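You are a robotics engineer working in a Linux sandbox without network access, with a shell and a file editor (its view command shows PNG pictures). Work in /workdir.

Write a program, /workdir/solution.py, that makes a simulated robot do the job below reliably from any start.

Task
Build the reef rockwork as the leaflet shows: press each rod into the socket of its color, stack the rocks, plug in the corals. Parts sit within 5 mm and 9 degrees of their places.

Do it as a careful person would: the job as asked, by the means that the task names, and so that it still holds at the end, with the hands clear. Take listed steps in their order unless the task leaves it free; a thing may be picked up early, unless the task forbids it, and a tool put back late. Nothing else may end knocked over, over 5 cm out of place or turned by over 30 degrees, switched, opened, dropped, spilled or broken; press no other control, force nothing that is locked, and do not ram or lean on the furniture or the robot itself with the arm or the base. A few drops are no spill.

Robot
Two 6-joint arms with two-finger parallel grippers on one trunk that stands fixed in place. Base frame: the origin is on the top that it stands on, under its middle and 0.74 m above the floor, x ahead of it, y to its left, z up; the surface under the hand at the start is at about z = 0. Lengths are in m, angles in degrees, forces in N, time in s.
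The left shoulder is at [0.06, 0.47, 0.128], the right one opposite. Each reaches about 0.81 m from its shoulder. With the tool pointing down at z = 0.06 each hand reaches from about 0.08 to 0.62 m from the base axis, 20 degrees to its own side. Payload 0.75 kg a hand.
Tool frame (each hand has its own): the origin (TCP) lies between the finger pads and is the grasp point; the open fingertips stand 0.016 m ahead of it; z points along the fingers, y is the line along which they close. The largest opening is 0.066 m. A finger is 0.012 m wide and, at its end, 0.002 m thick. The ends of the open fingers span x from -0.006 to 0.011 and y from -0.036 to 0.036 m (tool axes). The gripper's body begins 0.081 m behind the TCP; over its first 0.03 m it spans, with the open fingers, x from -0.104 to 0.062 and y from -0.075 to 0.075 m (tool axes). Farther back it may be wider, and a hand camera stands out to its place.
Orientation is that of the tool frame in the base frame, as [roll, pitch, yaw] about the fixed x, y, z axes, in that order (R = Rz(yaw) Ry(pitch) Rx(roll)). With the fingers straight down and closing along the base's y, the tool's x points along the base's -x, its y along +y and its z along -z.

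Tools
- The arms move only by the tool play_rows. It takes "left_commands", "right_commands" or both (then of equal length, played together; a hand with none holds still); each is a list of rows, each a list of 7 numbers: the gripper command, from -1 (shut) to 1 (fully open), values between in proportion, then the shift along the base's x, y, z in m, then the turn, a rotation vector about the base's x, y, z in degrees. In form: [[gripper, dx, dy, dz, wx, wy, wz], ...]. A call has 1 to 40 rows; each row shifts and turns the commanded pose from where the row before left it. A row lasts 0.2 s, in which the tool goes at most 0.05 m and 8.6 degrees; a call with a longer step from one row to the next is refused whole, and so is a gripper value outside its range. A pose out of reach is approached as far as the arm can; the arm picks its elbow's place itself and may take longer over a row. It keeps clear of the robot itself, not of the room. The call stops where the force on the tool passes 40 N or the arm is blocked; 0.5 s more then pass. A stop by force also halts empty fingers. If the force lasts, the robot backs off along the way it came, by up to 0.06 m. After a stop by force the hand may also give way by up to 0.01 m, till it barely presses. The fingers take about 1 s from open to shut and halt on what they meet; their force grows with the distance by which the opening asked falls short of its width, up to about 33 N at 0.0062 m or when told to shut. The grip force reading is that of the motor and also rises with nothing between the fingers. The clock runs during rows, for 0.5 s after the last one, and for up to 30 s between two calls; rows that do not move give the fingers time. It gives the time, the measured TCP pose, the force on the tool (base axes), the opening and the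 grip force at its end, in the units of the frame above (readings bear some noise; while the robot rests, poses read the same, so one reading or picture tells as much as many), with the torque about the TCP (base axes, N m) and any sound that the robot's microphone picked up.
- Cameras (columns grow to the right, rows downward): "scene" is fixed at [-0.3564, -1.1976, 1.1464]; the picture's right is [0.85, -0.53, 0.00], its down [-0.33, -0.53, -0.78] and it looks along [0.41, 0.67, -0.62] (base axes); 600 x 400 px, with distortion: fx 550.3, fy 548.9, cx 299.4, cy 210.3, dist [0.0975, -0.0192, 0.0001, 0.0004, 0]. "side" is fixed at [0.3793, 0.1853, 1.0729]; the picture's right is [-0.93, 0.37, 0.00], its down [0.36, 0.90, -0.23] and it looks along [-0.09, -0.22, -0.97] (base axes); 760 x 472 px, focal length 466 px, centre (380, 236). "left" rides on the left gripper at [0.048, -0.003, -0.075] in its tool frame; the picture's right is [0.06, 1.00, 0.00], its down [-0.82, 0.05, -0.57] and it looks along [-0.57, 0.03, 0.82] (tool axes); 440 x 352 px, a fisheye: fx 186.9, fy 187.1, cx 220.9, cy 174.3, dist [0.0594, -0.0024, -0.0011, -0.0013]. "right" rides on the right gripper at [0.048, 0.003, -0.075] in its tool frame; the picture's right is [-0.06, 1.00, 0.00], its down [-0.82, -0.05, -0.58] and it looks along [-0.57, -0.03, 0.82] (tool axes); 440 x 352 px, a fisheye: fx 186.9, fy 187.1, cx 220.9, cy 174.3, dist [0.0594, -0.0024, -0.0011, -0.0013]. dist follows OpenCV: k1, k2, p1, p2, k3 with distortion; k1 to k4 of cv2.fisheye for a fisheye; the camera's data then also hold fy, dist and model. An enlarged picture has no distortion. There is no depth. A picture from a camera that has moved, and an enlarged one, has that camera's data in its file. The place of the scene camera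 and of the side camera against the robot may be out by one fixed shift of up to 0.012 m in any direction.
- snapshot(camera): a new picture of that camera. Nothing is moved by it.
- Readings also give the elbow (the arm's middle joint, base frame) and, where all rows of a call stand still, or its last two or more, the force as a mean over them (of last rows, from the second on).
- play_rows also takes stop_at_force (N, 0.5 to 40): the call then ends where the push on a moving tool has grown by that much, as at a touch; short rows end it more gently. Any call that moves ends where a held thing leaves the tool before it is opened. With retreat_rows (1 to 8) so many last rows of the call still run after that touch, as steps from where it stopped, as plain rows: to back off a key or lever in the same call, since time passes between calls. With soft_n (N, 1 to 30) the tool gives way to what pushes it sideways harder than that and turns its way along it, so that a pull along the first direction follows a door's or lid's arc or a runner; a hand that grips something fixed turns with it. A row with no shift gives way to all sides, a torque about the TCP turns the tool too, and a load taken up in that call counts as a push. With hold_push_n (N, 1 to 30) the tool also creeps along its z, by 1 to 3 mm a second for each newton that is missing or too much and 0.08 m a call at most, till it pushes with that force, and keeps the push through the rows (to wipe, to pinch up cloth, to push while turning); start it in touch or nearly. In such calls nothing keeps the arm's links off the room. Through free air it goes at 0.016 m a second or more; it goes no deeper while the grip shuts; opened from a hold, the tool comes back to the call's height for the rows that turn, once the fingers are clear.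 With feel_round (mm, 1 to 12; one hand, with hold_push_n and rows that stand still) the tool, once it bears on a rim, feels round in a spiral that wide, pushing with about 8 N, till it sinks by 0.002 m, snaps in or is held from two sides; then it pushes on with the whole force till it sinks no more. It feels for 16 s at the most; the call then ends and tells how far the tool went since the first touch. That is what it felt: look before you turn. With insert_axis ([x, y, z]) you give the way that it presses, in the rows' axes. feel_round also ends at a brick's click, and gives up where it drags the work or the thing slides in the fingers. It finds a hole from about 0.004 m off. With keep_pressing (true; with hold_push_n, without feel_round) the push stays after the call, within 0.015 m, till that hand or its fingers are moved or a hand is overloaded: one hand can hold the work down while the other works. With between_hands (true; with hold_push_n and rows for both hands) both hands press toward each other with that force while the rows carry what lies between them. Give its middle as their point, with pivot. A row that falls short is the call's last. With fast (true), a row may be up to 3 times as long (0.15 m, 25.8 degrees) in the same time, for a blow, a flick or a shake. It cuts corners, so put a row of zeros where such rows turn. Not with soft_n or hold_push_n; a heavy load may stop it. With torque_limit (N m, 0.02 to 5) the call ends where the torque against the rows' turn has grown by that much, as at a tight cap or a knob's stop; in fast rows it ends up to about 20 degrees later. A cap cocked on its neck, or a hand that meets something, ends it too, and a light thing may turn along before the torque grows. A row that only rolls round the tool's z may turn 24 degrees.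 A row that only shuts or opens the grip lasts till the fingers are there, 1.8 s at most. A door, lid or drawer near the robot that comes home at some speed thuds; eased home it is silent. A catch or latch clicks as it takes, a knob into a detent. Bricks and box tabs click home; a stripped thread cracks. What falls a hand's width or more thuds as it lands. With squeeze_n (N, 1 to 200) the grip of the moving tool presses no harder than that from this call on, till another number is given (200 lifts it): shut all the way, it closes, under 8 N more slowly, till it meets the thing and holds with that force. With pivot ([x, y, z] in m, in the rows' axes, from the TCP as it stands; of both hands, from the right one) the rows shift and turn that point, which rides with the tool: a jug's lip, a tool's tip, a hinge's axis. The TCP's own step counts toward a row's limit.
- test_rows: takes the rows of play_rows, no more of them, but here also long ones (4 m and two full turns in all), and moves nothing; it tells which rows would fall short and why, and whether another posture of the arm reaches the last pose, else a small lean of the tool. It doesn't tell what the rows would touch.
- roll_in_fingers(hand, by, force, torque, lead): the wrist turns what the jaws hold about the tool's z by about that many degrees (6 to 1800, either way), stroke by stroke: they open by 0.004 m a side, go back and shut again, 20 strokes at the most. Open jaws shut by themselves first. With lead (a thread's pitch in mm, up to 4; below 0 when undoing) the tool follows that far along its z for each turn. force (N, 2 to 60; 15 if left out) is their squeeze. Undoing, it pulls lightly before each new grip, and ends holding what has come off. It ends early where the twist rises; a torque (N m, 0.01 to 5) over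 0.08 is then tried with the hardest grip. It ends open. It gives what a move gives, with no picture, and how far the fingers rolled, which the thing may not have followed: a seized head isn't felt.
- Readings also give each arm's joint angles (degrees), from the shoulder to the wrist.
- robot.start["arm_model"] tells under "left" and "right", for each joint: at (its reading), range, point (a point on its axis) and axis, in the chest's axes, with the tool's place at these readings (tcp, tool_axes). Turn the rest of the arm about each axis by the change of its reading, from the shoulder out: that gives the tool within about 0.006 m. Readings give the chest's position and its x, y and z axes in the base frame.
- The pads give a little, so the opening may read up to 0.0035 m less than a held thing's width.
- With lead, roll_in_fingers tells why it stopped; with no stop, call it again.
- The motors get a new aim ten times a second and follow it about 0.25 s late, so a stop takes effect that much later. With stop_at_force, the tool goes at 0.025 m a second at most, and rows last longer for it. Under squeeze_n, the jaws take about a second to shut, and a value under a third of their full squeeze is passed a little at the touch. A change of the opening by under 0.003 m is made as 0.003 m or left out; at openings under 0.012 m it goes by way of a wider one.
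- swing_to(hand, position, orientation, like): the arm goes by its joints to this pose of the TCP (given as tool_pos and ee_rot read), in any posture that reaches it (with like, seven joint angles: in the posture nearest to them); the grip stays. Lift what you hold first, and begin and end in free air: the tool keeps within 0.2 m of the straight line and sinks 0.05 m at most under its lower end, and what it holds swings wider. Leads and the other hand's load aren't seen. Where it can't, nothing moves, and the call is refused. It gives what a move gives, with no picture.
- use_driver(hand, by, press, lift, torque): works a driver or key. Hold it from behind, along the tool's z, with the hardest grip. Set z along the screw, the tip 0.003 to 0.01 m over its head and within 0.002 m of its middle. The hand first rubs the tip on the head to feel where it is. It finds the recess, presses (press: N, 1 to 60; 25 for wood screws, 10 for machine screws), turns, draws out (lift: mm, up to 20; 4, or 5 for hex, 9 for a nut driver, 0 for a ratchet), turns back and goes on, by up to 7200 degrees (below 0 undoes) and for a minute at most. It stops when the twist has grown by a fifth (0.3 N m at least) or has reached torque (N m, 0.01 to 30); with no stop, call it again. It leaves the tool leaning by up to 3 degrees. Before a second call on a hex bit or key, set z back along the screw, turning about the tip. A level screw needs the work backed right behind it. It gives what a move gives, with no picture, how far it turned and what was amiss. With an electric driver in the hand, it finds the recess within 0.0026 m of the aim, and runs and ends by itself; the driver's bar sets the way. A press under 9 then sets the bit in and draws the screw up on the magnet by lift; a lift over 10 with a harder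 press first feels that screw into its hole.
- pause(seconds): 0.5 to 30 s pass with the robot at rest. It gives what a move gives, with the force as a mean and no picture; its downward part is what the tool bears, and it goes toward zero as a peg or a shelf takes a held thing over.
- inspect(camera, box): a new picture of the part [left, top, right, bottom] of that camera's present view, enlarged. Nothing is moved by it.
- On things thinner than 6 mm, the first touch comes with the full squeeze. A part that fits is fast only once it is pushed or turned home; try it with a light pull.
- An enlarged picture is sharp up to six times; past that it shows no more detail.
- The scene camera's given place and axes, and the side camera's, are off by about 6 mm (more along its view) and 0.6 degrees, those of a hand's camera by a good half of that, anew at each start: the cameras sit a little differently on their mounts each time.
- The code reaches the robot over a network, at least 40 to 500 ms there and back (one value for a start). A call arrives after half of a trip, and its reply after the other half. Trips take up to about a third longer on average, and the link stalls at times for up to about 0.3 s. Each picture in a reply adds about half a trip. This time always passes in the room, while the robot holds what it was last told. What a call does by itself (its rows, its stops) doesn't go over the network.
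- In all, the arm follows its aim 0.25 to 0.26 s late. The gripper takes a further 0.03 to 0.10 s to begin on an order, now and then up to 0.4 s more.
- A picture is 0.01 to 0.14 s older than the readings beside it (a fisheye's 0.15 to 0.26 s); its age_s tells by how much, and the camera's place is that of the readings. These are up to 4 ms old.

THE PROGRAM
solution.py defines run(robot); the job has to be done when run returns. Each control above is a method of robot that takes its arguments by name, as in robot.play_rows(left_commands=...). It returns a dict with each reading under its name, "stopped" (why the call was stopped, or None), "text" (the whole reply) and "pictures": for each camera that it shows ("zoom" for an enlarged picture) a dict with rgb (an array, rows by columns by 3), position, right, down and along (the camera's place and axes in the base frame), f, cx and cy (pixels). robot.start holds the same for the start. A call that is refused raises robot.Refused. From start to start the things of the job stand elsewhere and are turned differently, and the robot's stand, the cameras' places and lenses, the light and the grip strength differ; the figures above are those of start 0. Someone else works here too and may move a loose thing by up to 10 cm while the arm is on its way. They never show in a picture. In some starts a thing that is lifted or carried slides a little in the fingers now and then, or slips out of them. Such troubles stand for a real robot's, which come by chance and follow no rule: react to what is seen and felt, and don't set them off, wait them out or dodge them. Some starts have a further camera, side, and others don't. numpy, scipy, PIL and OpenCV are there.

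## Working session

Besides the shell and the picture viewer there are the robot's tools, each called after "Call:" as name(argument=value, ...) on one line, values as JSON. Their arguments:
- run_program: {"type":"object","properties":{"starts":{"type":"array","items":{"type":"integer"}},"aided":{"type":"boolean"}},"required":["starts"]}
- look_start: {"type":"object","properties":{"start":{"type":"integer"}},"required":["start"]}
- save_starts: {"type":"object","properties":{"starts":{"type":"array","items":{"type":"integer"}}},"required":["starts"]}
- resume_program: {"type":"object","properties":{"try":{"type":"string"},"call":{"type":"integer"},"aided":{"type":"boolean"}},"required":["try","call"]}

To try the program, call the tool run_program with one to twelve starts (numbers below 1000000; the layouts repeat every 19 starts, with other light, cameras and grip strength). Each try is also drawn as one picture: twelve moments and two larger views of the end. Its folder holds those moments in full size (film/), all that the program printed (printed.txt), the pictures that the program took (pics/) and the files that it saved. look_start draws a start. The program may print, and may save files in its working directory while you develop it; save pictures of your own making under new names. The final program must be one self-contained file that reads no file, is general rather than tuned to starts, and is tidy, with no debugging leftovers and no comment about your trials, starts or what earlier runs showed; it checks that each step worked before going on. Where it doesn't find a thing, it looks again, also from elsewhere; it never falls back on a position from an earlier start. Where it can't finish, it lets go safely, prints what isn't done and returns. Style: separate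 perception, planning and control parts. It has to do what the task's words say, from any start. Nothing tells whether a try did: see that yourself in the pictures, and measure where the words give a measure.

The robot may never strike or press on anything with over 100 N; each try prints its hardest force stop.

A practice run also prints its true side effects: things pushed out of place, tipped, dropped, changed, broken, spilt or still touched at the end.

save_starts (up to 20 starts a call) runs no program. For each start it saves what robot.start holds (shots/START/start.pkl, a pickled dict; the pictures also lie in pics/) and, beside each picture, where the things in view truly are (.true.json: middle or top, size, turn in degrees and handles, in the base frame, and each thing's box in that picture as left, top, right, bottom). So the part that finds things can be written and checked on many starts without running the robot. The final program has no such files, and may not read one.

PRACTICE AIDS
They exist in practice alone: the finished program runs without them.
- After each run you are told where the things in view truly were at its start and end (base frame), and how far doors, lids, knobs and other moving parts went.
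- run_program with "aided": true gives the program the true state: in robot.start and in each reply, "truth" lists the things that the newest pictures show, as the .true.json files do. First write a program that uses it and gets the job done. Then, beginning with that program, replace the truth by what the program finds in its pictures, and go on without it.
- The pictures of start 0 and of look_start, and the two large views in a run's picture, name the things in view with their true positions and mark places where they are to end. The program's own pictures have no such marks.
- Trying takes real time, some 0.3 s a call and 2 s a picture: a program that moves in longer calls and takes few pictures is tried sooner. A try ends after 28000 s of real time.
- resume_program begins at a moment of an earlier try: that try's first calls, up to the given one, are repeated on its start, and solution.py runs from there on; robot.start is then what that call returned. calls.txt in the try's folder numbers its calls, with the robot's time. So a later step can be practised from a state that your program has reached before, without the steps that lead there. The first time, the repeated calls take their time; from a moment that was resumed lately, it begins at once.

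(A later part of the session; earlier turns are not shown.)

```bash
cd /workdir && cat dev/src/80_job.py
```

```text
# =============================================================================
# Control: the job
# =============================================================================

ENTERED = 0.005  # a part that has gone in so far stays there
SEARCH = ((0.0, 0.0), (0.0022, 0.0), (-0.0022, 0.0), (0.0, 0.002), (0.0, -0.002))  # along and across the camera's view
ATTEMPTS = 16


class Builder:
    """Puts in the parts one after the other, and checks each with the hand cameras."""

    def __init__(self, robot):
        self.robot = robot
        self.scene = Scene()
        self.crew = Crew(robot, self.scene)
        self.planner = Planner(self.scene, self.crew.models, self.crew.accepts)
        self.carry = None  # the one under way
        self.failures = (Trouble, robot.Refused)
        self.undone = list(self.scene.parts)

    def build(self):
        self.prepare()
        for _ in range(2):
            while self.undone:
                self.install(self.undone[0])
                self.undone.pop(0)
            self.review()
            if not self.undone:
                break

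    def prepare(self):
        for attempt in range(5):
            try:
                return self.crew.prepare(vary=min(attempt, 1))
            except self.failures as trouble:
                print(f"Looking round: {trouble}")
                self.recover(let_go=False)
        raise Trouble("the arms could not be calibrated")

    def install(self, part):
        for attempt in range(1, ATTEMPTS + 1):
            try:
                if self.advance(part):
                    return
            except self.failures as trouble:
                print(f"{part.name}: {trouble}")
                part.placed = False
                if self.carry is not None:
                    self.planner.shun(self.carry)
                self.recover(let_go=attempt % 3 == 0)
        raise Trouble(f"the {part.name} could not be put in")

    def advance(self, part):
        """Does the next thing that a part needs; tells whether it now sits in its place."""
        for arm in self.crew.arms.values():
            if arm.load is part:
                return self.deliver(arm)
        self.carry = None
        side = None if part.placed else self.inspect(part)
        if part.placed and isinstance(part, Rock) and self.scene.seated(part):
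            return True
        carry = self.planner.press(part) if part.placed and isinstance(part, Rod) else self.planner.carry(part, side)
        if carry is None:
            raise Trouble("no arm can take it")
        arm, self.carry = self.crew.take_turn(carry.side), carry
        if part.placed:
            return self.press(arm, part, carry) if isinstance(part, Rod) else self.reseat(arm, part, carry)
        self.pick(arm, part, carry)
        if carry.final:
            return self.deliver(arm)
        if carry.relay is None:
            self.set_down(arm, carry.target)
        else:
            self.hand_over(arm, carry)
        return False

    def inspect(self, part):
        """Takes a close look at a part and at what is near it; tells which arm did."""
        if part.frame is None:
            self.crew.find_missing(self.crew.survey(1.0, WIDE_SURVEY), WIDE_AREA)
        if part.frame is None:
            raise Trouble("not found")
        for _ in range(2):
            expected, side = part.middle, self.look_closely(part)
            if norm(part.middle - expected) < 0.02:
                break
        return side

    def look_closely(self, part):
        carry = self.planner.carry(part)
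        if carry is None:
            arm, near = self.crew.take_turn("left" if part.frame[1, 3] > 0 else "right"), None
        else:
            arm = self.crew.take_turn(carry.side)
            near = arm.model.solve(shifted(carry.source @ carry.grasp, 0.08 * UP))
        arm.set_fingers(FULL_GAP)
        views = self.crew.look_round(arm, outline_points(part), [part], near, above=LOOSE_TOP + 0.01)
        fit = self.scene.engaged(part) and fit_placed(part, views, self.scene, part.frame)
        if fit:
            part.frame = fit.frame
        elif not track(part, views, self.scene):
            part.frame = None
            raise Trouble("it is not where it was")
        track_neighbours(part, views, self.scene)
        part.placed = self.scene.engaged(part)
        return arm.side

    def grasp(self, arm, part, carry):
        """Closes the fingers on a part, after a last look from straight above it."""
        rise = approach_height(part, carry.source, carry.grasp)
        arm.set_fingers(part.opening)
        self.crew.travel(arm, arm.model.solve(shifted(carry.source @ carry.grasp, rise * UP)))
        view = self.crew.look(arm, apply(carry.source, part.cloud), 15)
        fit = fit_close(part, view, self.scene, carry.source)
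        if refuted(fit, 0.6):
            raise Trouble("it has moved")
        part.frame = nearest(part.equivalents(fit.frame), carry.source)
        tool = part.frame @ carry.grasp
        arm.settle(shifted(tool, rise * UP), PAD, within=0.0012)
        miss = arm.descend(tool, PAD)
        if miss[2] > 0.004 or norm(miss[:2]) > 0.007:
            raise Trouble("the fingers met something")
        arm.set_fingers(0.0)
        if not part.grip[0] < arm.gap < part.grip[1]:
            raise Trouble("the fingers missed it")
        arm.held = arm.grasped = inverse(arm.tool) @ part.frame
        arm.held[1, 3] -= span_between_fingers(apply(arm.held, part.surface)).mean() if isinstance(part, Rock) else arm.held[1, 3]
        arm.load, arm.source, arm.target = part, carry.source, carry.target
        part.frame, part.placed = None, False
        return rise

    def pick(self, arm, part, carry):
        rise = self.grasp(arm, part, carry)
        self.lift(arm, max(rise, 0.045))
        self.measure_load(arm)

    def lift(self, arm, height, way=UP):
        """Goes straight up, as far as the arm can."""
        for share in (1.0, 0.75, 0.5, 0.25):
            target = shifted(arm.aimed, share * height * way)
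            if arm.model.slack(arm.model.solve(target)) > -rad(2.5):
                return arm.line(target, step=0.012, free=False)

    def measure_load(self, arm):
        """Looks where the part sits in the fingers."""
        view = self.crew.look_at_load(arm)
        if arm.gap < arm.load.grip[0]:
            raise Trouble("it slipped out of the fingers")
        fit, slid = fit_held(arm.load, view, arm.grasped)
        arm.held = inverse(view.tool) @ fit.frame
        arm.grasped = arm.held if slid else arm.grasped

    def deliver(self, arm):
        """Brings the held part to its place and lets go; tells whether it sits there."""
        part = arm.load
        for _ in range(2):
            self.sight_supports(arm, self.hover_pose(arm))
            self.crew.travel(arm, arm.model.solve(self.hover_pose(arm)))
            if not plate_has_moved(self.crew.look(arm), self.scene):
                break
        for offset in SEARCH:
            self.measure_load(arm)
            view = heading_of(apply(arm.tool, PAD) - arm.model.camera(arm.motors)[:3, 3])
            goal = shifted(self.seat_pose(arm), about(2, view) @ (*offset, 0.0))
            arm.settle(shifted(goal @ inverse(arm.held), (part.depth + 0.004) * UP), arm.held[:3, 3])
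            home = self.insert(arm, goal)
            height = 0.0 if arm.snapped else max(arm.load_frame[2, 3] - goal[2, 3], 0.0)
            if height < part.depth - ENTERED or not self.draw_out(arm, max(part.depth + 0.005 - height, 0.009)):
                self.release(arm, shifted(goal, height * UP), placed=True)
                return self.check(arm, part) and home
        raise Trouble("it does not go in")

    def seat_pose(self, arm):
        """The held part's goal, turned as planned if the part's turn is free."""
        goal = nearest(arm.load.equivalents(self.scene.goal(arm.load)), arm.target)
        if arm.model.slack(arm.model.solve(goal @ inverse(arm.held))) < -rad(1.5):
            goals, merit = self.planner.at_seat(arm.side, arm.load, inverse(arm.held)[None])
            if not np.isfinite(merit[0]):
                self.put_aside(arm)
                raise Trouble("its place is out of reach with this grip")
            goal = arm.target = goals[0]
        return goal

    def hover_pose(self, arm):
        return shifted(self.seat_pose(arm) @ inverse(arm.held), (arm.load.depth + CLEAR_ABOVE) * UP)

    def sight_supports(self, arm, hover):
        """Measures what the held part is to go into or onto; follows the plate if that has been moved."""
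        scene, part, near = self.scene, arm.load, arm.model.solve(hover)
        for attempt in range(3):
            points = np.vstack([entry + lathe((0.013, 0.0), (0.005, -0.012), count=4) for entry in scene.entries(part)])
            self.crew.take_turn(arm.side)
            views = self.crew.look_round(arm, points, part.supports, near, above=scene.top() + 0.012, margin=16)
            if fit_supports(part, views, scene):
                return
            track(scene.plate, self.crew.survey(vary=min(attempt, 1)), scene)
        raise Trouble("its place was not found")

    def insert(self, arm, goal):
        """Lowers the held part toward its goal; tells whether it was pressed home."""
        part = arm.load
        home = arm.bear_down(goal @ inverse(arm.held), arm.held[:3, 3], part.forces, part.depth - part.lead_in, part.stride)
        if not home or arm.gap < part.grip[0]:
            self.measure_load(arm)
        return home

    def draw_out(self, arm, rise):
        """Lifts a part that has not gone in, and tells whether it came free; one that sticks is put back."""
        part, stalled = arm.load, arm.aimed
        self.lift(arm, rise)
        rock = part.supports[0]
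        stuck = isinstance(part, Coral) and has_risen(rock, self.crew.look(arm, outline_points(rock)), self.scene, rise)
        if stuck:
            arm.line(stalled, step=0.005, free=False)
        return not stuck

    def set_down(self, arm, frame):
        """Puts the held part on the table."""
        self.crew.travel(arm, arm.model.solve(shifted(frame @ inverse(arm.held), 0.05 * UP)))
        self.measure_load(arm)
        arm.line(shifted(frame @ inverse(arm.held), 0.012 * UP), step=0.012)
        self.lower_and_release(arm, frame)

    def hand_over(self, giver, carry):
        """Holds the part out for the other arm, which takes it and puts it on the table."""
        part, taker = giver.load, self.crew.other(giver)
        self.crew.travel(giver, giver.model.solve(carry.target @ inverse(giver.held)))
        self.measure_load(giver)
        self.grasp(taker, part, replace(carry.relay, source=giver.load_frame))
        giver.load = None
        giver.set_fingers(FULL_GAP)
        self.lift(giver, BACK_OUT, -giver.aimed[:3, 2])
        self.lift(taker, 0.06)
        self.measure_load(taker)
        if not self.crew.visit(giver, polar_posture(giver.model, *REST)):
            self.crew.rest(taker)
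            self.crew.rest(giver)
        self.put_aside(taker)

    def lower_and_release(self, arm, frame):
        arm.bear_down(shifted(frame @ inverse(arm.held), -0.004 * UP), arm.held[:3, 3], TOUCH)
        self.release(arm, arm.load_frame, placed=False)

    def put_aside(self, arm):
        """Puts the held part on the table nearby, if need be as it lay before, or else on whatever is under it."""
        part = arm.load
        for postures in (part.steady_postures(), part.turned(arm.source[:3, :3])):
            stop = self.planner.nearest_stop(arm.side, part, inverse(arm.held), arm.tool[:3, 3], postures)
            if stop is not None:
                return self.set_down(arm, stop)
        self.lower_and_release(arm, shifted(arm.load_frame, -apply(arm.load_frame, arm.load.cloud)[:, 2].min() * UP))

    def release(self, arm, frame, placed):
        part, arm.load = arm.load, None
        part.frame, part.placed = frame, placed
        arm.set_fingers(part.opening)
        self.lift(arm, approach_height(part, frame, inverse(arm.held)) + 0.01)

    def check(self, arm, part):
        """Looks whether a part that has just been put in sits in its place."""
        scene = self.scene
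        views = self.crew.look_round(arm, outline_points(part), [part], margin=25, slope=45)
        part.placed = False
        fit = fit_placed(part, views, scene, part.frame)
        part.frame = part.frame if fit is None else fit.frame
        if (fit is None or not scene.seated(part)) and refuted(fit_plate(part.middle, views, scene), 0.25):
            part.frame = None
            track(scene.plate, self.crew.survey(), scene)
            raise Trouble("the plate has been moved")
        if fit is None:
            raise Trouble("it is not where it was put")
        part.placed = scene.engaged(part)
        if scene.seated(part) and isinstance(part, Rod):
            part.frame = scene.goal(part)
        return scene.seated(part)

    def reseat(self, arm, part, carry):
        """Takes a part that is in or on its supports again, and brings it home."""
        self.grasp(arm, part, carry)
        goal = self.seat_pose(arm)
        if isinstance(part, Rock):
            height = arm.load_frame[2, 3] - goal[2, 3]
            arm.line(shifted(goal @ inverse(arm.held), (height + 0.004) * UP), free=False)
        home = self.insert(arm, goal)
        self.release(arm, shifted(goal, max(arm.load_frame[2, 3] - goal[2, 3], 0.0) * UP), placed=True)
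        return self.check(arm, part) and home

    def press(self, arm, rod, carry):
        """Presses a rod home by its top, with the shut fingers."""
        top, tool = apply(inverse(carry.grasp), UP * rod.height), carry.source @ carry.grasp
        arm.set_fingers(0.0)
        self.crew.travel(arm, arm.model.solve(shifted(tool, 0.025 * UP)))
        arm.settle(shifted(tool, 0.005 * UP), top, within=0.0008, tries=5)
        home = arm.bear_down(shifted(tool, (rod.seat[2, 3] - rod.frame[2, 3]) * UP), top, rod.forces)
        self.lift(arm, 0.04)
        arm.set_fingers(rod.opening)
        rod.frame = self.scene.goal(rod)
        return self.check(arm, rod) and home

    def review(self):
        """Looks at the corals once more: they are only in their places if all that is under them is."""
        scene = self.scene
        corals = [part for part in scene.parts if isinstance(part, Coral)]
        arm = min(self.crew.arms.values(), key=lambda each: norm(each.tool[:3, 3] - scene.plate.middle))
        points = np.vstack([outline_points(coral) for coral in corals])
        views = self.crew.look_round(arm, points, corals, above=scene.top() + 0.02, margin=12)
        for coral in corals:
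            fit = fit_built(coral, views, scene, coral.frame, 0.001)
            if fit.seen > 0.5 and not convincing(fit):
                coral.placed = False
                self.undone.append(coral)

    def recover(self, let_go):
        """Brings the hands clear of the work, with nothing in them if `let_go` says so."""
        for arm in self.crew.arms.values():
            try:
                arm.wait()
                if arm.load is not None and arm.gap < arm.load.grip[0]:
                    arm.load = None
                if arm.load is None and arm.opening == 0.0:
                    arm.set_fingers(min(max(arm.gap + 0.02, 0.036), FULL_GAP))
                arm.aimed = arm.tool
                if arm.tool[2, 3] < 0.2:
                    self.lift(arm, 0.05)
                if arm.load is not None and let_go:
                    self.put_aside(arm)
            except self.failures as trouble:
                print(f"{arm.side} arm: {trouble}")

    def withdraw(self):
        for arm in sorted(self.crew.arms.values(), key=lambda each: each.tool[2, 3]):
            try:
                self.crew.rest(arm)
            except self.failures as trouble:
                print(f"{arm.side} arm: {trouble}")


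def run(robot):
    builder = Builder(robot)
    try:
        builder.build()
    except builder.failures as trouble:
        print(f"Stopped: {trouble}")
        builder.recover(let_go=True)
    builder.withdraw()
    names = ", ".join(part.name for part in builder.undone)
    print(f"Not done: {names}." if names else "The rockwork is built.")
```

```bash
cd /workdir && cat dev/src/70_arm.py dev/src/75_crew.py
```

```text
# =============================================================================
# Control: one arm
# =============================================================================

STIFFNESS = np.array([240.0, 240.0, 215.0, 65.0, 65.0, 65.0])  # of the joints, in N m per radian
TOUCH = (5.0, 5.0)
OUT_OF_REACH = "out of reach"
PICTURE_AGE = 0.4  # a picture lags the readings by less than this


class Trouble(Exception):
    """A step did not go as planned."""


class NoWay(Trouble):
    """An arm cannot get to a posture."""


class Arm:
    """Moves one arm in the calibrated frame and makes up for its joints' friction."""

    def __init__(self, robot, side):
        self.robot, self.side = robot, side
        self.model = ArmModel(robot.start, side)
        self.opening = FULL_GAP
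        self.load = None  # the part in the fingers
        self.grasped = self.held = None  # its pose in the tool frame: as it was taken, and as last seen
        self.source = self.target = None  # the frames between which it is being carried
        self.snapped = False  # whether a snap has been heard since the fingers last moved
        self.command = tool_of(robot.start, side)
        self.sag = np.zeros(6)  # command minus reading, without the friction's share
        self._read(robot.start)
        self.sense = np.zeros(6)  # the way each joint last turned, and where it then was
        self.mark = self.motors
        self.aimed = self.tool

    def _read(self, reply):
        self.reply = reply
        self.motors = self.model.given.solve(tool_of(reply, self.side))
        self.gap = reply[self.side + "_finger_gap"]
        self.pressing = reply[self.side + "_ft_force"][2]
        self.snapped |= "snap" in str(reply.get("heard"))

    @property
    def joints(self):
        return self.motors + self.model.offsets

    @property
    def tool(self):
        return self.model.forward(self.joints)

    @property
    def load_frame(self):
        return self.tool @ self.held

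    @property
    def friction(self):
        """By how much each joint trails its command."""
        stretch = norm(self.model.links(self.motors)[1][:2] - self.model.shoulder[:2])
        return rad([0.27, 0.2 + 0.7 * stretch, 0.41, 0.12, 0.1, 0.22])

    def _rows(self, commands, opening):
        """The rows that lead through commanded poses."""
        grip = float(np.clip(2 * opening / FULL_GAP - 1, -1.0, 1.0))
        steps = [difference(before, after) for before, after in zip([self.command, *commands], commands)]
        return {self.side + "_commands": [[grip, *step[:3].tolist(), *np.degrees(step[3:]).tolist()] for step in steps]}

    def _play(self, commands, still):
        """Sends commanded poses; tells why the robot stopped, if it did."""
        commands = list(commands) + [commands[-1]] * still
        for first in range(0, len(commands), 40):
            batch = commands[first:first + 40]
            self._read(self.robot.play_rows(**self._rows(batch, self.opening)))
            self.command = batch[-1]
            if self.reply["stopped"]:
                self.command = tool_of(self.reply, self.side)
                return self.reply["stopped"]
            if OUT_OF_REACH in self.reply["text"]:
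                self.command = self.model.given.forward(self.motors + self.sag + self.sense * self.friction)
                return OUT_OF_REACH
        return None

    def _aim(self, aims, step):
        """Commands joint vectors, with as many rows between them as keep the steps short."""
        given = self.model.given
        rows = [given.solve(self.command)]
        for aim in np.clip(aims, given.stops[0] + rad(0.7), given.stops[1] - rad(0.7)):
            for count in itertools.count(1):
                piece = np.linspace(rows[-1], aim, count + 1)
                tools = given.forward(piece)
                steps = np.array([difference(a, b) for a, b in zip(tools, tools[1:])])
                if norm(steps[:, :3]).max() <= step and norm(steps[:, 3:]).max() <= rad(7.5):
                    break
            rows += list(piece[1:])
        return self._play(given.forward(np.array(rows[1:])), 1)

    def accepts(self, q, opening):
        """Whether the robot would take the arm straight down to a posture, and a little farther toward its base."""
        given, inward = self.model.given, -np.array([np.cos(q[0]), np.sin(q[0]), 0.0])
        tools = shifted(np.tile(self.model.forward(q), (9, 1, 1)), 0.002 * inward + np.outer(np.linspace(0.06, -0.004, 9), UP))
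        descent = self.model.solve(tools) - self.model.offsets + self.sag
        way = np.linspace(given.solve(self.command), descent[0], 16)[1:-1]
        return "would fall short" not in self.robot.test_rows(**self._rows(given.forward(np.vstack([way, descent])), opening))["text"]

    def follow(self, route, step=0.03, free=True):
        """Passes through joint waypoints; `free` says that nothing is touched on the way."""
        friction, before, aims = self.friction, self.motors, []
        for waypoint in np.asarray(route) - self.model.offsets:
            moves = np.abs(waypoint - self.mark) > rad(0.15)
            self.sense = np.where(moves, np.sign(waypoint - self.mark), self.sense)
            self.mark = np.where(moves, waypoint, self.mark)
            aims.append(waypoint + self.sag + self.sense * friction)
        stopped = self._aim(aims, step)
        self.aimed = self.model.forward(route[-1])
        if free and stopped == OUT_OF_REACH and norm(self.tool[:3, 3] - self.aimed[:3, 3]) > 0.015:
            raise NoWay(f"the {self.side} arm fell short")
        if free and stopped and stopped != OUT_OF_REACH:
            raise Trouble(stopped.split(";")[0])
        if free and not stopped:
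            self.sag += np.where(np.abs(self.motors - before) > rad(3), 0.8, 0.4) * (waypoint - self.motors)
        return stopped

    def line(self, target, step=0.02, free=True):
        """Moves the tool straight to a pose."""
        whole = difference(self.aimed, target)
        count = int(max(norm(whole[:3]) / step, norm(whole[3:]) / rad(6))) + 1
        route = self.model.solve(np.array([nudged(self.aimed, whole * k / count) for k in range(1, count + 1)]))
        if np.abs(np.diff(np.vstack([self.joints, route]), axis=0)).max() > rad(45):
            raise Trouble(f"the {self.side} arm cannot go straight there")
        return self.follow(route, step + 0.012, free)

    def settle(self, target, point=np.zeros(3), within=0.001, tries=3):
        """Brings a point of the tool frame exactly over its place, ready to go straight down.

        The joints stick and slip, so each correction backs them off and brings them in again,
        the way they will turn on the way down.
        """
        goal = self.model.solve(target) - self.model.offsets
        down = np.linalg.solve(self.model.jacobian(goal), np.r_[-0.01 * UP, 0, 0, 0])
        self.line(target)
        for attempt in range(tries):
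            miss = apply(self.tool, point) - apply(target, point)
            sense = np.where(np.abs(down) > rad(0.15), np.sign(down), self.sense)
            if norm(miss * (1, 1, 0.5)) < within and np.all(sense == self.sense):
                break
            self.sense, self.mark = sense, goal
            aim, back = goal + self.sag + sense * self.friction, sense * (2 * self.friction + rad(0.5)) + 0.5 * down
            if self._aim([aim - share * back for share in (1.0, 1.0, 0.67, 0.33, 0.0)], 0.04):
                break
            self.sag += max(0.35, 0.7 - 0.1 * attempt) * (goal - self.motors)

    def descend(self, target, point):
        """Comes straight down until a point of the tool is at its place; tells by how much it misses that."""
        lead = 0.001
        for _ in range(4):
            stopped = self.line(shifted(target, lead * UP), step=0.01, free=False)
            miss = apply(self.tool, point) - apply(target, point)
            if stopped or abs(miss[2]) < 0.0012:
                break
            lead = max(lead - np.clip(miss[2], -0.003, 0.003), -0.005)
            if miss[2] < 0:
                self.line(shifted(target, (lead + 0.006) * UP), step=0.01, free=False)
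        return apply(self.tool, point) - apply(target, point)

    def push(self, target, point, force):
        """Aims at a pose and adds what bends the soft joints into a downward force at a point of the tool."""
        q = self.model.solve(target)
        wrench = np.r_[-force * UP, np.cross(target[:3, :3] @ point, -force * UP)]
        self.aimed, self.mark = target, q - self.model.offsets
        self.sense = np.clip((self.mark - self.motors) / rad(0.15), -1.0, 1.0)
        bend = self.model.jacobian(q).T @ wrench / STIFFNESS
        return self._aim([self.mark + self.sag + self.sense * self.friction + bend], 0.008)

    def bear_down(self, target, point, forces, firm=np.inf, stride=0.0):
        """Lowers a point of the tool to its place at the target, or a little past it, pressing harder where it sticks.

        Under the height `firm` it uses up to the second of the two forces, not the first, and long strides.
        Tells whether something snapped, or took the whole force near the target.
        """
        def height():
            return apply(self.tool, point)[2] - apply(target, point)[2]

        force, home, past = 0.0, False, 0.004
        while height() > -past and not self.snapped:
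            before = height()
            lead = max(min(0.003, before + past + 0.001), min(before, stride) if before < firm and not force else 0.0)
            stopped = self.push(shifted(target, (before - lead) * UP), point, force)
            limit, stuck = forces[int(height() < firm)], before - height() < 0.0008
            if stopped or stuck and (self.pressing >= limit or force > limit + 8):
                home = height() < 0.003
                break
            if before - height() > 0.003:
                force = max(force - 5.0, 0.0)
            elif stuck:
                force += np.clip(limit + 1 - self.pressing, 2.0, 5.0)
        self.push(self.tool, point, 0.0)
        return home or self.snapped

    def set_fingers(self, opening):
        """Opens or shuts the fingers and waits for them."""
        travel, self.opening, self.snapped = abs(opening - self.gap), opening, False
        if travel > 0.002:
            self._play([self.command], 1 + int(travel / 0.015))

    def wait(self):
        self._play([self.command], 4)

    def picture(self, points=None, margin=10.0):
        """The hand camera's whole picture, or an enlarged one of the region that holds the points."""
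        time.sleep(PICTURE_AGE)
        if points is None:
            return self.robot.snapshot(camera=self.side)["pictures"][self.side]
        lens = self.model.lens
        pixels = np.clip(lens.project(apply(inverse(self.model.camera(self.motors)), points)), 0, lens.size)
        half = np.clip(np.ptp(pixels, axis=0).max() / 2 + margin, 30, 150)
        middle = np.clip((pixels.min(axis=0) + pixels.max(axis=0)) / 2, half, lens.size - half)
        box = [int(value) for value in np.r_[middle - half, middle + half]]
        return self.robot.inspect(camera=self.side, box=box)["pictures"]["zoom"]
# =============================================================================
# Control: both arms in the scene, and their looks
# =============================================================================

UNSURVEYED = [Block(pose((0.3, 0.0, 0.0)), (1.0, 1.0, 0.115)), Block(pose((0.75, 0.0, 0.0)), (0.3, 1.0, 0.24))]


class Crew:
    """Moves the arms through free space, one at a time, and takes pictures with them."""

    def __init__(self, robot, scene):
        self.scene = scene
        self.arms = {side: Arm(robot, side) for side in ("left", "right")}
        self.models = [arm.model for arm in self.arms.values()]
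        self.unknown = UNSURVEYED
        self.generator = np.random.default_rng(0)

    def other(self, arm):
        return next(each for each in self.arms.values() if each is not arm)

    def accepts(self, side, q, opening):
        return self.arms[side].accepts(q, opening)

    def robot_blocks(self, arm):
        other = self.other(arm)
        return trunk_blocks(self.models) + arm_blocks(other.model, other.joints, None if other.load is None else other.gap)

    def space(self, arm, touched=()):
        load = None if arm.load is None else np.c_[apply(arm.held, arm.load.spheres[:, :3]), arm.load.spheres[:, 3]]
        other = self.other(arm)
        offered = [] if other.load is None else other.load.blocks(other.load_frame)
        return Space(arm.model, self.robot_blocks(arm) + offered + self.unknown + self.scene.blocks(touched),
                     max(arm.gap, arm.opening), load, [block for thing in touched for block in thing.blocks()])

    def travel(self, arm, goal):
        route = self.space(arm).path(arm.joints, goal)
        if route is None:
            raise NoWay(f"the {arm.side} arm has no free way")
        arm.follow(route[1:], step=0.04)

    def visit(self, arm, posture):
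        """Goes to a posture that can be done without; tells whether the arm got there."""
        try:
            self.travel(arm, posture)
        except NoWay:
            return False
        return True

    def rest(self, arm):
        posture = polar_posture(arm.model, *REST)
        if np.abs(arm.joints - posture).max() > rad(8):
            self.travel(arm, posture)

    def take_turn(self, side):
        """Gives the table to one arm."""
        self.rest(self.other(self.arms[side]))
        return self.arms[side]

    def look(self, arm, points=None, margin=10.0):
        load = None if arm.load is None else apply(arm.held, arm.load.cloud)
        return View(arm.picture(points, margin), arm.model, arm.gap, self.robot_blocks(arm), load)

    def look_at_load(self, arm):
        return View(arm.picture(apply(arm.load_frame, arm.load.cloud), 25), arm.model, arm.gap)

    def look_round(self, arm, points, subject, near=None, above=0.0, margin=None, slope=55):
        """Views of points on the subject's things from different sides; enlarged ones if a margin is given."""
        load = None if arm.load is None else apply(arm.held, arm.load.cloud)
        postures = viewpoints(self.space(arm), points, self.scene.blocks(subject) + self.robot_blocks(arm),
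                              arm.model.clear_pixels(arm.model.lens, arm.gap, load),
                              arm.joints if near is None else near, self.generator, above, rad(slope))
        views = [self.look(arm) if margin is None else self.look(arm, points, margin)
                 for posture in postures if self.visit(arm, posture)]
        if not views:
            raise Trouble(f"the {arm.side} arm cannot get a view of the {subject[0].name}")
        return views

    def survey(self, vary=0.0, stands=SURVEY):
        """Views of the whole table from high above; `vary` takes them from other places."""
        views = []
        for side in self.arms:
            arm = self.take_turn(side)
            for stand in stands:
                posture = polar_posture(arm.model, *(stand + vary * self.generator.uniform(-1, 1, 4) * (15, 0.04, 0, 8)))
                if arm.model.slack(posture) > 0 and self.visit(arm, posture):
                    views.append(self.look(arm))
        return views

    def view_rings(self, arm, plate, postures):
        """Enlarged views of the plate's rings, and where this arm last saw the plate."""
        views = []
        for posture in postures:
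            if not self.visit(arm, posture):
                continue
            views.append(self.look(arm, apply(plate, SOCKETS), 28))
            rings = find_rings(self.look(arm)) if find_rings(views[-1]) is None else None
            if rings is not None:
                plate = plate_through(rings)
                views[-1] = self.look(arm, rings, 20)
        return views, plate

    def prepare(self, vary):
        """Calibrates both arms against the plate and finds where everything is."""
        for arm in self.arms.values():
            arm.set_fingers(FULL_GAP)
            self.rest(arm)
        views = self.survey(vary)
        if not self.calibrate(views):
            raise Trouble("the plate's rings were not seen well enough")
        for attempt in range(3):
            self.find_missing(views)
            if attempt == 2 or len(self.scene.known()) == len(self.scene.things):
                break
            views = views + self.survey(vary=1.0)
        self.unknown = UNSURVEYED[1:] if self.scene.leaflet.frame is None else []

    def calibrate(self, survey):
        """Looks at the plate's rings from many postures; tells whether that has calibrated the arms."""
        for model in self.models:
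            model.cast = colour_cast([view for view in survey if view.model is model])
        seen = [(view.model, rings) for view in survey for rings in [find_rings(view)] if rings is not None]
        if not seen:
            return False
        views = []
        for side in self.arms:
            arm = self.take_turn(side)
            plate = plate_through(np.median([rings for model, rings in seen if model is arm.model] or [seen[-1][1]], axis=0))
            found, plate = self.view_rings(arm, plate, calibration_postures(self.space(arm), plate, 10, self.generator))
            views += found
        for view in views:
            rings = find_rings(view) if view.model is not arm.model else None
            if rings is not None:
                again = self.view_rings(self.take_turn(view.model.side), plate_through(rings), [view.motors + view.model.offsets])[0]
                self.scene.plate.frame = calibrate_on_views(self.models, views + again, survey, plate)
                break
        for arm in self.arms.values():
            if self.scene.plate.frame is None:
                arm.model.errors = np.zeros_like(arm.model.errors)
            arm.aimed = arm.tool
        return self.scene.plate.frame is not None

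    def find_missing(self, views, area=TABLE_AREA):
        for thing in self.scene.things:
            if thing.frame is None and all(thing is not arm.load for arm in self.arms.values()):
                fit = locate(thing, views, self.scene, area)
                in_place = self.scene.ready(thing) and fit_placed(thing, views, self.scene, self.scene.goal(thing))
                if in_place and (fit is None or in_place.agreement > fit.agreement - 0.1):
                    fit = in_place
                if fit is not None and fit.agreement > 0.3:
                    thing.frame = fit.frame
```

```bash
cd /workdir && cat dev/watch.py && ls runs/041_start1044 && grep -n "==" runs/041_start1044/trace.txt | head -80
```

```text
"""Dev wrapper: runs sol.run with logging (truth only for the log)."""
import sys,pickle,traceback,copy,os; sys.path.insert(0,'/workdir/dev')
import sol
from sol import *
np.set_printoptions(suppress=True,linewidth=200,precision=1)
LOG={'views':[],'fits':[],'states':[],'calls':[]}
R=[None]; T0=time.time(); OUT=[None]
NAME={'plate':'rock base plate'}
class Spy:
    def __init__(s,r): s.r=r; s.start=r.start; s.Refused=r.Refused; s.truth={t['name']:t for t in r.start.get('truth',[]) or []}; s.n=0; s.t=0; s.fresh=set()
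    def __getattr__(s,k):
        f=getattr(s.r,k)
        def g(**kw):
            o=f(**kw); s.n+=1; s.t=o.get('time_s',s.t)
            if k=='play_rows':
                LOG['calls'].append((s.n,kw,{x:y for x,y in o.items() if x not in ('pictures','truth')}))
                extra=[l for l in o['text'].split('\n') if l.strip() and ("out of reach" in l or not l.startswith(("left","right","chest","time_s","stops so far")))]
                if extra or o['stopped']: say('!!',o['stopped'],str(extra)[:260])
            for t in o.get('truth',[]) or []:
                old=s.truth.get(t['name'])
                if old and t['name'] not in s.fresh and norm(np.subtract(old['centre'],t['centre']))>.012 and not any(a.load is not None and a.load.name==t['name'] for a in (B[0].crew.arms.values() if B[0] else ())):
                    say('** moved',t['name'],old['centre'],old['yaw'],old['tilt'],'->',t['centre'],t['yaw'],t['tilt'])
                s.truth[t['name']]=t
            return o
        return g
B=[None]
def say(*a):
    if OUT[0] is None: OUT[0]=open('trace.txt','w')
    print('%4d %4.0f'%(R[0].n if R[0] else 0,R[0].t if R[0] else 0),*a,file=OUT[0],flush=True)
def err(thing,frame):
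    t=R[0].truth.get(NAME.get(thing.name,thing.name)) if R[0] else None
    if t is None: return ''
    e=(apply(frame,UP*thing.height/2)-t['centre'])*1e3
    return 'err %s tilt %.0f/%.0f'%(e,np.degrees(tilt_of(frame)),t['tilt'])+('' if isinstance(thing,RoundPart) else ' yaw %.0f'%np.degrees(wrap(heading_of(frame[:3,0])-rad(t['yaw']))))
def fs(fit): return 'None' if fit is None else 'a%.2f s%.2f n%d'%(fit.agreement,fit.seen,getattr(fit,'count',0))
def ids(views): return [getattr(v,'id',-1) for v in views]
def wrap_fn(owner,name,after):
    f=getattr(owner,name)
    def g(*a,**k):
        t=time.process_time(); r=f(*a,**k); after(r,time.process_time()-t,*a,**k); return r
    setattr(owner,name,g)
def frames(sc): return [(None if t.frame is None else t.frame.copy(),t.placed) for t in sc.things]
def rec(kind,thing,views,fit,guess=None):
    LOG['fits'].append(dict(kind=kind,name=thing.name,views=ids(views),fit=fit,guess=guess,scene=frames(B[0].scene),truth=dict(R[0].truth),n=R[0].n))
def on_view(v,dt,crew,arm,*a,**k):
    v.id=len(LOG['views']); c=copy.copy(v); c.rgb=cv2.imencode('.jpg',v.rgb,[1,97,cv2.IMWRITE_JPEG_SAMPLING_FACTOR,cv2.IMWRITE_JPEG_SAMPLING_FACTOR_444])[1]; c.n=R[0].n; c.truth=dict(R[0].truth); LOG['views'].append(c)
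DEPTH=[0]
def install_hooks():
    wrap_fn(Crew,'look',on_view); wrap_fn(Crew,'look_at_load',on_view)
    def f(r,dt,thing,views,scene,area=None,*a,**k):
        rec('locate',thing,views,r); say('locate',thing.name,fs(r),err(thing,r.frame) if r else '','%.0fs'%dt, ids(views) if len(views)<4 else '')
    wrap_fn(sol,'locate',f)
    ft=sol.fit_thing
    def fit_thing(thing,views,scene,guess,*a,**k):
        r=ft(thing,views,scene,guess,*a,**k)
        if sys._getframe(1).f_code.co_name=='track': rec('track',thing,views,r,guess); say(' track',thing.name,fs(r),'d',difference(guess,r.frame)[:3]*1e3,err(thing,r.frame),ids(views))
        return r
    sol.fit_thing=fit_thing
    def f(r,dt,part,views,scene,guess,*a): rec('built',part,views,r,guess); say(' built',part.name,fs(r),'d',difference(guess,r.frame)[:3]*1e3,err(part,r.frame),ids(views))
    wrap_fn(sol,'fit_built',f)
    def f(r,dt,part,views,scene,guess):
        if isinstance(part,Coral): rec('built',part,views,r,guess); say(' plugged',part.name,fs(r),*(('d',difference(guess,r.frame)[:3]*1e3,err(part,r.frame)) if r else ()),ids(views))
    wrap_fn(sol,'fit_placed',f)
    def f(r,dt,view,scene): r and say(' PLATE MOVED',view.id)
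    wrap_fn(sol,'plate_has_moved',f)
    def f(r,dt,arm,q,o): say(' accepts',r)
    wrap_fn(Arm,'accepts',f)
    def f(r,dt,part,view,scene,guess): rec('close',part,[view],r,guess); say(' close',fs(r),'d',difference(guess,r.frame)[:3]*1e3,err(part,r.frame),view.id)
    wrap_fn(sol,'fit_close',f)
    def f(r,dt,part,view,held):
        r,slid=r
        if slid: say(' SLID')
        rec('held',part,[view],r,held); h=inverse(view.tool)@r.frame; d=difference(held,h)
        say(' held',fs(r),'gap %.1f'%(view.gap*1e3),'d',d[:3]*1e3,np.degrees(d[3:]),err(part,r.frame),view.id)
    wrap_fn(sol,'fit_held',f)
    def f(r,dt,point,views,scene): rec('plate',scene.plate,views,r); say(' plate',fs(r),err(scene.plate,r.frame),ids(views))
    wrap_fn(sol,'fit_plate',f)
    def f(r,dt,part,views,scene): r or say(' supports FAIL')
    wrap_fn(sol,'fit_supports',f)
    def f(r,dt,*a): say('calibrate',np.percentile(r[1],[50,85,100]).round(2).tolist(),len(r[1]),err(B[0].scene.plate,r[0]),*[np.round(m.errors/ERROR_SPREADS,1) for m in a[0]])
    wrap_fn(sol,'calibrate',f)
    def f(c,dt,pl,part,*a):
        say(' carry',None if c is None else '%s pitch %.0f roll %.0f %s'%(c.side,-np.degrees(np.arctan2(c.grasp[2,0],-c.grasp[2,2])),np.degrees(np.arcsin(c.grasp[2,1])),'' if c.final else 'STOP %s'%(c.target[:2,3]*1e3)),'%.0fs'%dt)
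    wrap_fn(Planner,'carry',f)
    P=[]
    def f(r,dt,arm,target,point,force): P.append((force,apply(arm.tool,point),arm.reply[arm.side+'_ft_force'][2]))
    wrap_fn(Arm,'push',f)
    bd=Arm.bear_down
    def bear_down(arm,target,point,*a,**k):
        P.clear(); g=apply(target,point); e0=(apply(arm.tool,point)-g)*1e3
        try: r=bd(arm,target,point,*a,**k)
        finally: say(' down',e0,' '.join('%d:%.0f'%(f,m)+'(%.1f %.1f %.1f)'%tuple((p-g)*1e3) for f,p,m in P))
        return r
    Arm.bear_down=bear_down
    def f(r,dt,arm,target,point=np.zeros(3),**k): say(' settle',(apply(arm.tool,point)-apply(target,point))*1e3)
    wrap_fn(Arm,'settle',f)
    def f(r,dt,self,arm,part):
        o=self.scene.offset(part); say(' check',r,'%.1f %.1f %.1f'%(o[0]*1e3,o[1]*1e3,np.degrees(o[2])),'TRUE',true_off(part))
    wrap_fn(Builder,'check',f)
    plan=Builder.advance
    def plan2(self,part):
        say('==',part.name,'real %.0f'%(time.time()-T0)); LOG['states'].append((R[0].n,part.name,snapshot(self))); return plan(self,part)
    Builder.advance=plan2
    init=Builder.__init__
    def init2(self,robot): init(self,robot); B[0]=self
    Builder.__init__=init2
    def pr(*a): say('PRINT',*a); print(R[0].n,*a)
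    sol.print=pr
def snapshot(b):
    arms=list(b.crew.arms.values()); r=b.robot; b.robot=None; fl=b.failures; b.failures=None; b.crew.__dict__.pop('prepare',None)
    for a in arms: a.robot=None; a.reply={k:v for k,v in a.reply.items() if k not in ('pictures','truth')}
    s=pickle.dumps(b); b.robot=r; b.failures=fl
    for a in arms: a.robot=r
    return s
def true_off(part):
    T=R[0].truth
    if part.name not in T or 'rock base plate' not in T: return ''
    p,t=T['rock base plate'],T[part.name]; P=flat_pose(*p['centre'][:2],rad(p['yaw']))
    e=(apply(inverse(P@part.seat),np.array(t['centre']))-UP*part.height/2)*1e3
    return '%s t%d'%(e,t['tilt'])+(' y%d'%np.degrees(wrap(rad(t['yaw']-p['yaw']))) if isinstance(part,Rock) else '')
def dump():
    for v in LOG['views']:
        for k in ('tones','clear'): v.__dict__.pop(k,None)
    pickle.dump(LOG,open('log.pkl','wb'))
def watched(robot,body=None):
    R[0]=Spy(robot); install_hooks()
    try: (body or sol.run)(R[0])
    except Exception: say(traceback.format_exc()); print(traceback.format_exc()[-900:])
    if B[0] and R[0].truth:
        for p in B[0].scene.parts: say('END',p.name,true_off(p))
    print('calls',R[0].n,'real %.0f cpu %.0f'%(time.time()-T0,time.process_time())); dump()
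def resumed(robot,folder,n,then=None):
    L=pickle.load(open(f'/workdir/runs/{folder}/log.pkl','rb')); n0,name,s=[x for x in L['states'] if x[0]==n][0]
    def body(r):
        b=pickle.loads(s); b.robot=r; r.n=n0; B[0]=b
        for a in b.crew.arms.values(): a.robot=r
        names=[p.name for p in b.scene.parts]
        b.failures=(Trouble,r.Refused); b.undone=b.scene.parts[names.index(name):]; b.crew.prepare=lambda vary: None
        def init(self,robot): self.__dict__.update(b.__dict__); B[0]=self
        Builder.__init__=init
        if then: return then(b)
        sol.run(r)
    watched(robot,body)
# ---- offline helpers
def load(folder):
    L=pickle.load(open(f'/workdir/runs/{folder}/log.pkl','rb'))
    for m in {id(v.model):v.model for v in L['views']}.values():
        if not hasattr(m,'given'):
            m.given=Kinematics.__new__(Kinematics); m.given.__dict__.update({k:getattr(m,k) for k in ('shoulder','upper','fore','hand','stops','low','high')}); m.errors=np.r_[m.errors,np.zeros(5)]
    class V:
        def __getitem__(s,i):
            if isinstance(i,(list,tuple)): return [s[k] for k in i]
            v=copy.copy(L['views'][i]); v.rgb=cv2.imdecode(v.rgb,1); return v
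    L['V']=V(); return L
def scene_of(rec):
    sc=Scene()
    for t,(f,p) in zip(sc.things,rec['scene']): t.frame,t.placed=f,p
    return sc,[t for t in sc.things if t.name==rec['name']][0]
def overlay(view,contours,im=None,col=(255,0,0)):
    im=view.rgb.copy() if im is None else im
    for c in contours:
        if len(c.points):
            for p in view.project(c.points): cv2.circle(im,tuple(int(x) for x in np.clip((p-.5)*16,-3e4,3e4)),10 if view.lens.fisheye else 20,col,-1,cv2.LINE_AA,4)
    return im
def adopt(b,robot):
    """Takes over a Builder state from another try of the same start."""
    for a in b.crew.arms.values():
        a._read(robot.start); a.sense=np.zeros(6); a.mark=a.motors; a.aimed=a.tool; a.opening=a.gap
        a.command=a.model.given.forward(a.motors+a.sag)
def pic_view(folder,name,model,gap=FULL_GAP):
    import json
    j=json.load(open(f'/workdir/runs/{folder}/pics/{name}.json')); j['rgb']=cv2.imread(f'/workdir/runs/{folder}/pics/{name}.png')[...,::-1].copy()
    return View(j,model,gap)
def state(folder,n=None):
    S=pickle.load(open(f'/workdir/runs/{folder}/log.pkl','rb'))['states']
    return pickle.loads(S[-1][2] if n is None else [x for x in S if x[0]==n][0][2])
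def chaos(seed,p=0.5,kinds=None):
    """Dev stress test: lets parts fall out of the fingers on their way."""
    rng=np.random.default_rng(seed); plan={}
    tr=Crew.travel
    def travel(crew,arm,goal):
        part=arm.load
        if part is not None and (kinds is None or isinstance(part,kinds)):
            if part.name not in plan: plan[part.name]=int(rng.choice([1,1,1,2,3])) if rng.random()<p else -1
            plan[part.name]-=1
            if plan[part.name]==0:
                sp=crew.space(arm); route=sp.path(arm.joints,goal)
                if route is not None:
                    S=sp.sampled(route); k=int(rng.integers(1,max(len(S)-1,2)))
                    arm.follow(S[1:k+1][::-2][::-1],step=0.04)
                    say('CHAOS drop',part.name,'from',arm.load_frame[:3,3]*1e3)
                    arm.opening=min(arm.gap+0.008,FULL_GAP); arm.follow(S[k:k+6][::-2][::-1],step=0.04); arm.wait(); arm.set_fingers(0.0)
                    R[0].snapshot(camera='scene'); t=R[0].truth[part.name]; say('CHAOS lands',t['centre'],t['yaw'],t['tilt'])
                    raise Trouble('dropped on purpose')
        return tr(crew,arm,goal)
    Crew.travel=travel
def shove(seed):
    """Dev stress test: makes the believed place of the plate / rod holder wrong, as if it had been moved."""
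    rng=np.random.default_rng(seed); todo={'orange rod':'hover','yellow rod':'sight','green rod':'holder','beige rock':rng.choice(['hover','sight'])}
    def wrong(frame):
        a=rng.uniform(0,2*np.pi); d=rng.uniform(.025,.085)
        return nudged(frame,np.r_[d*np.cos(a),d*np.sin(a),0,0,0,rng.normal(0,.04)])
    ss=Builder.sight_supports
    def sight(self,arm,hover):
        k=todo.get(arm.load.name); sc=self.scene
        def go():
            todo.pop(arm.load.name); old=sc.plate.frame
            for _ in range(30):
                sc.move(sc.plate,wrong(old))
                if arm.model.slack(arm.model.solve(shifted(nearest(arm.load.equivalents(sc.goal(arm.load)),arm.target)@inverse(arm.held),.04*UP)))>0: break
            say('SHOVE',k,difference(old,sc.plate.frame)[:2]*1e3)
        if k=='sight': go(); hover=self.hover_pose(arm)
        ss(self,arm,hover)
        if k=='hover': go()
    Builder.sight_supports=sight
    ins=Builder.inspect
    def inspect(self,part):
        if todo.get(part.name)=='holder':
            todo.pop(part.name); h=min(self.scene.holders,key=lambda h:9 if h.frame is None else norm(h.middle-part.middle)); new=wrong(h.frame)
            part.frame=new@inverse(h.frame)@part.frame; say('SHOVE holder',difference(h.frame,new)[:2]*1e3); h.frame=new
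        return ins(self,part)
    Builder.inspect=inspect
    inst=Builder.install
    def install(self,part):
        if part.name=='purple rock': raise Trouble('test ends here')
        return inst(self,part)
    Builder.install=install
calls.txt
film
film.png
log.pkl
pics
printed.txt
solution.py
trace.txt
21:  72  143 == orange rod real 250
34:  94  212 == orange rod real 314
54: 172  335 == yellow rod real 449
68: 197  379 == yellow rod real 491
94: 302  534 == green rod real 663
106: 325  582 == green rod real 709
125: 402  706 == white rock real 838
141: 450  790 == beige rock real 933
155: 494  854 == purple rock real 1007
169: 535  916 == long arch rock real 1076
185: 578  983 == pink rock real 1156
193: 587  998 == pink rock real 1169
210: 630 1065 == grey rock real 1252
221: 653 1118 == grey rock real 1299
234: 708 1242 == grey rock real 1444
244: 729 1287 == grey rock real 1502
260: 771 1381 == grey rock real 1611
275: 810 1441 == teal staghorn coral real 1684
292: 860 1529 == orange polyp coral real 1810
306: 908 1597 == green brain coral real 1921
318: 932 1641 == green brain coral real 1962
337:1011 1767 == green brain coral real 2131
396:1125 1984 == green brain coral real 2443
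450:1235 2197 == green brain coral real 2763
494:1327 2382 == green brain coral real 3039
543:1420 2570 == green brain coral real 3320
587:1512 2755 == green brain coral real 3594
599:1527 2786 == green brain coral real 3632
614:1576 2872 == green brain coral real 3717
626:1590 2893 == green brain coral real 3738
636:1602 2915 == green brain coral real 3759
647:1615 2942 == green brain coral real 3783
653:1624 2954 == green brain coral real 3795
674:1678 3056 == green brain coral real 3899
682:1690 3080 == green brain coral real 3927
```

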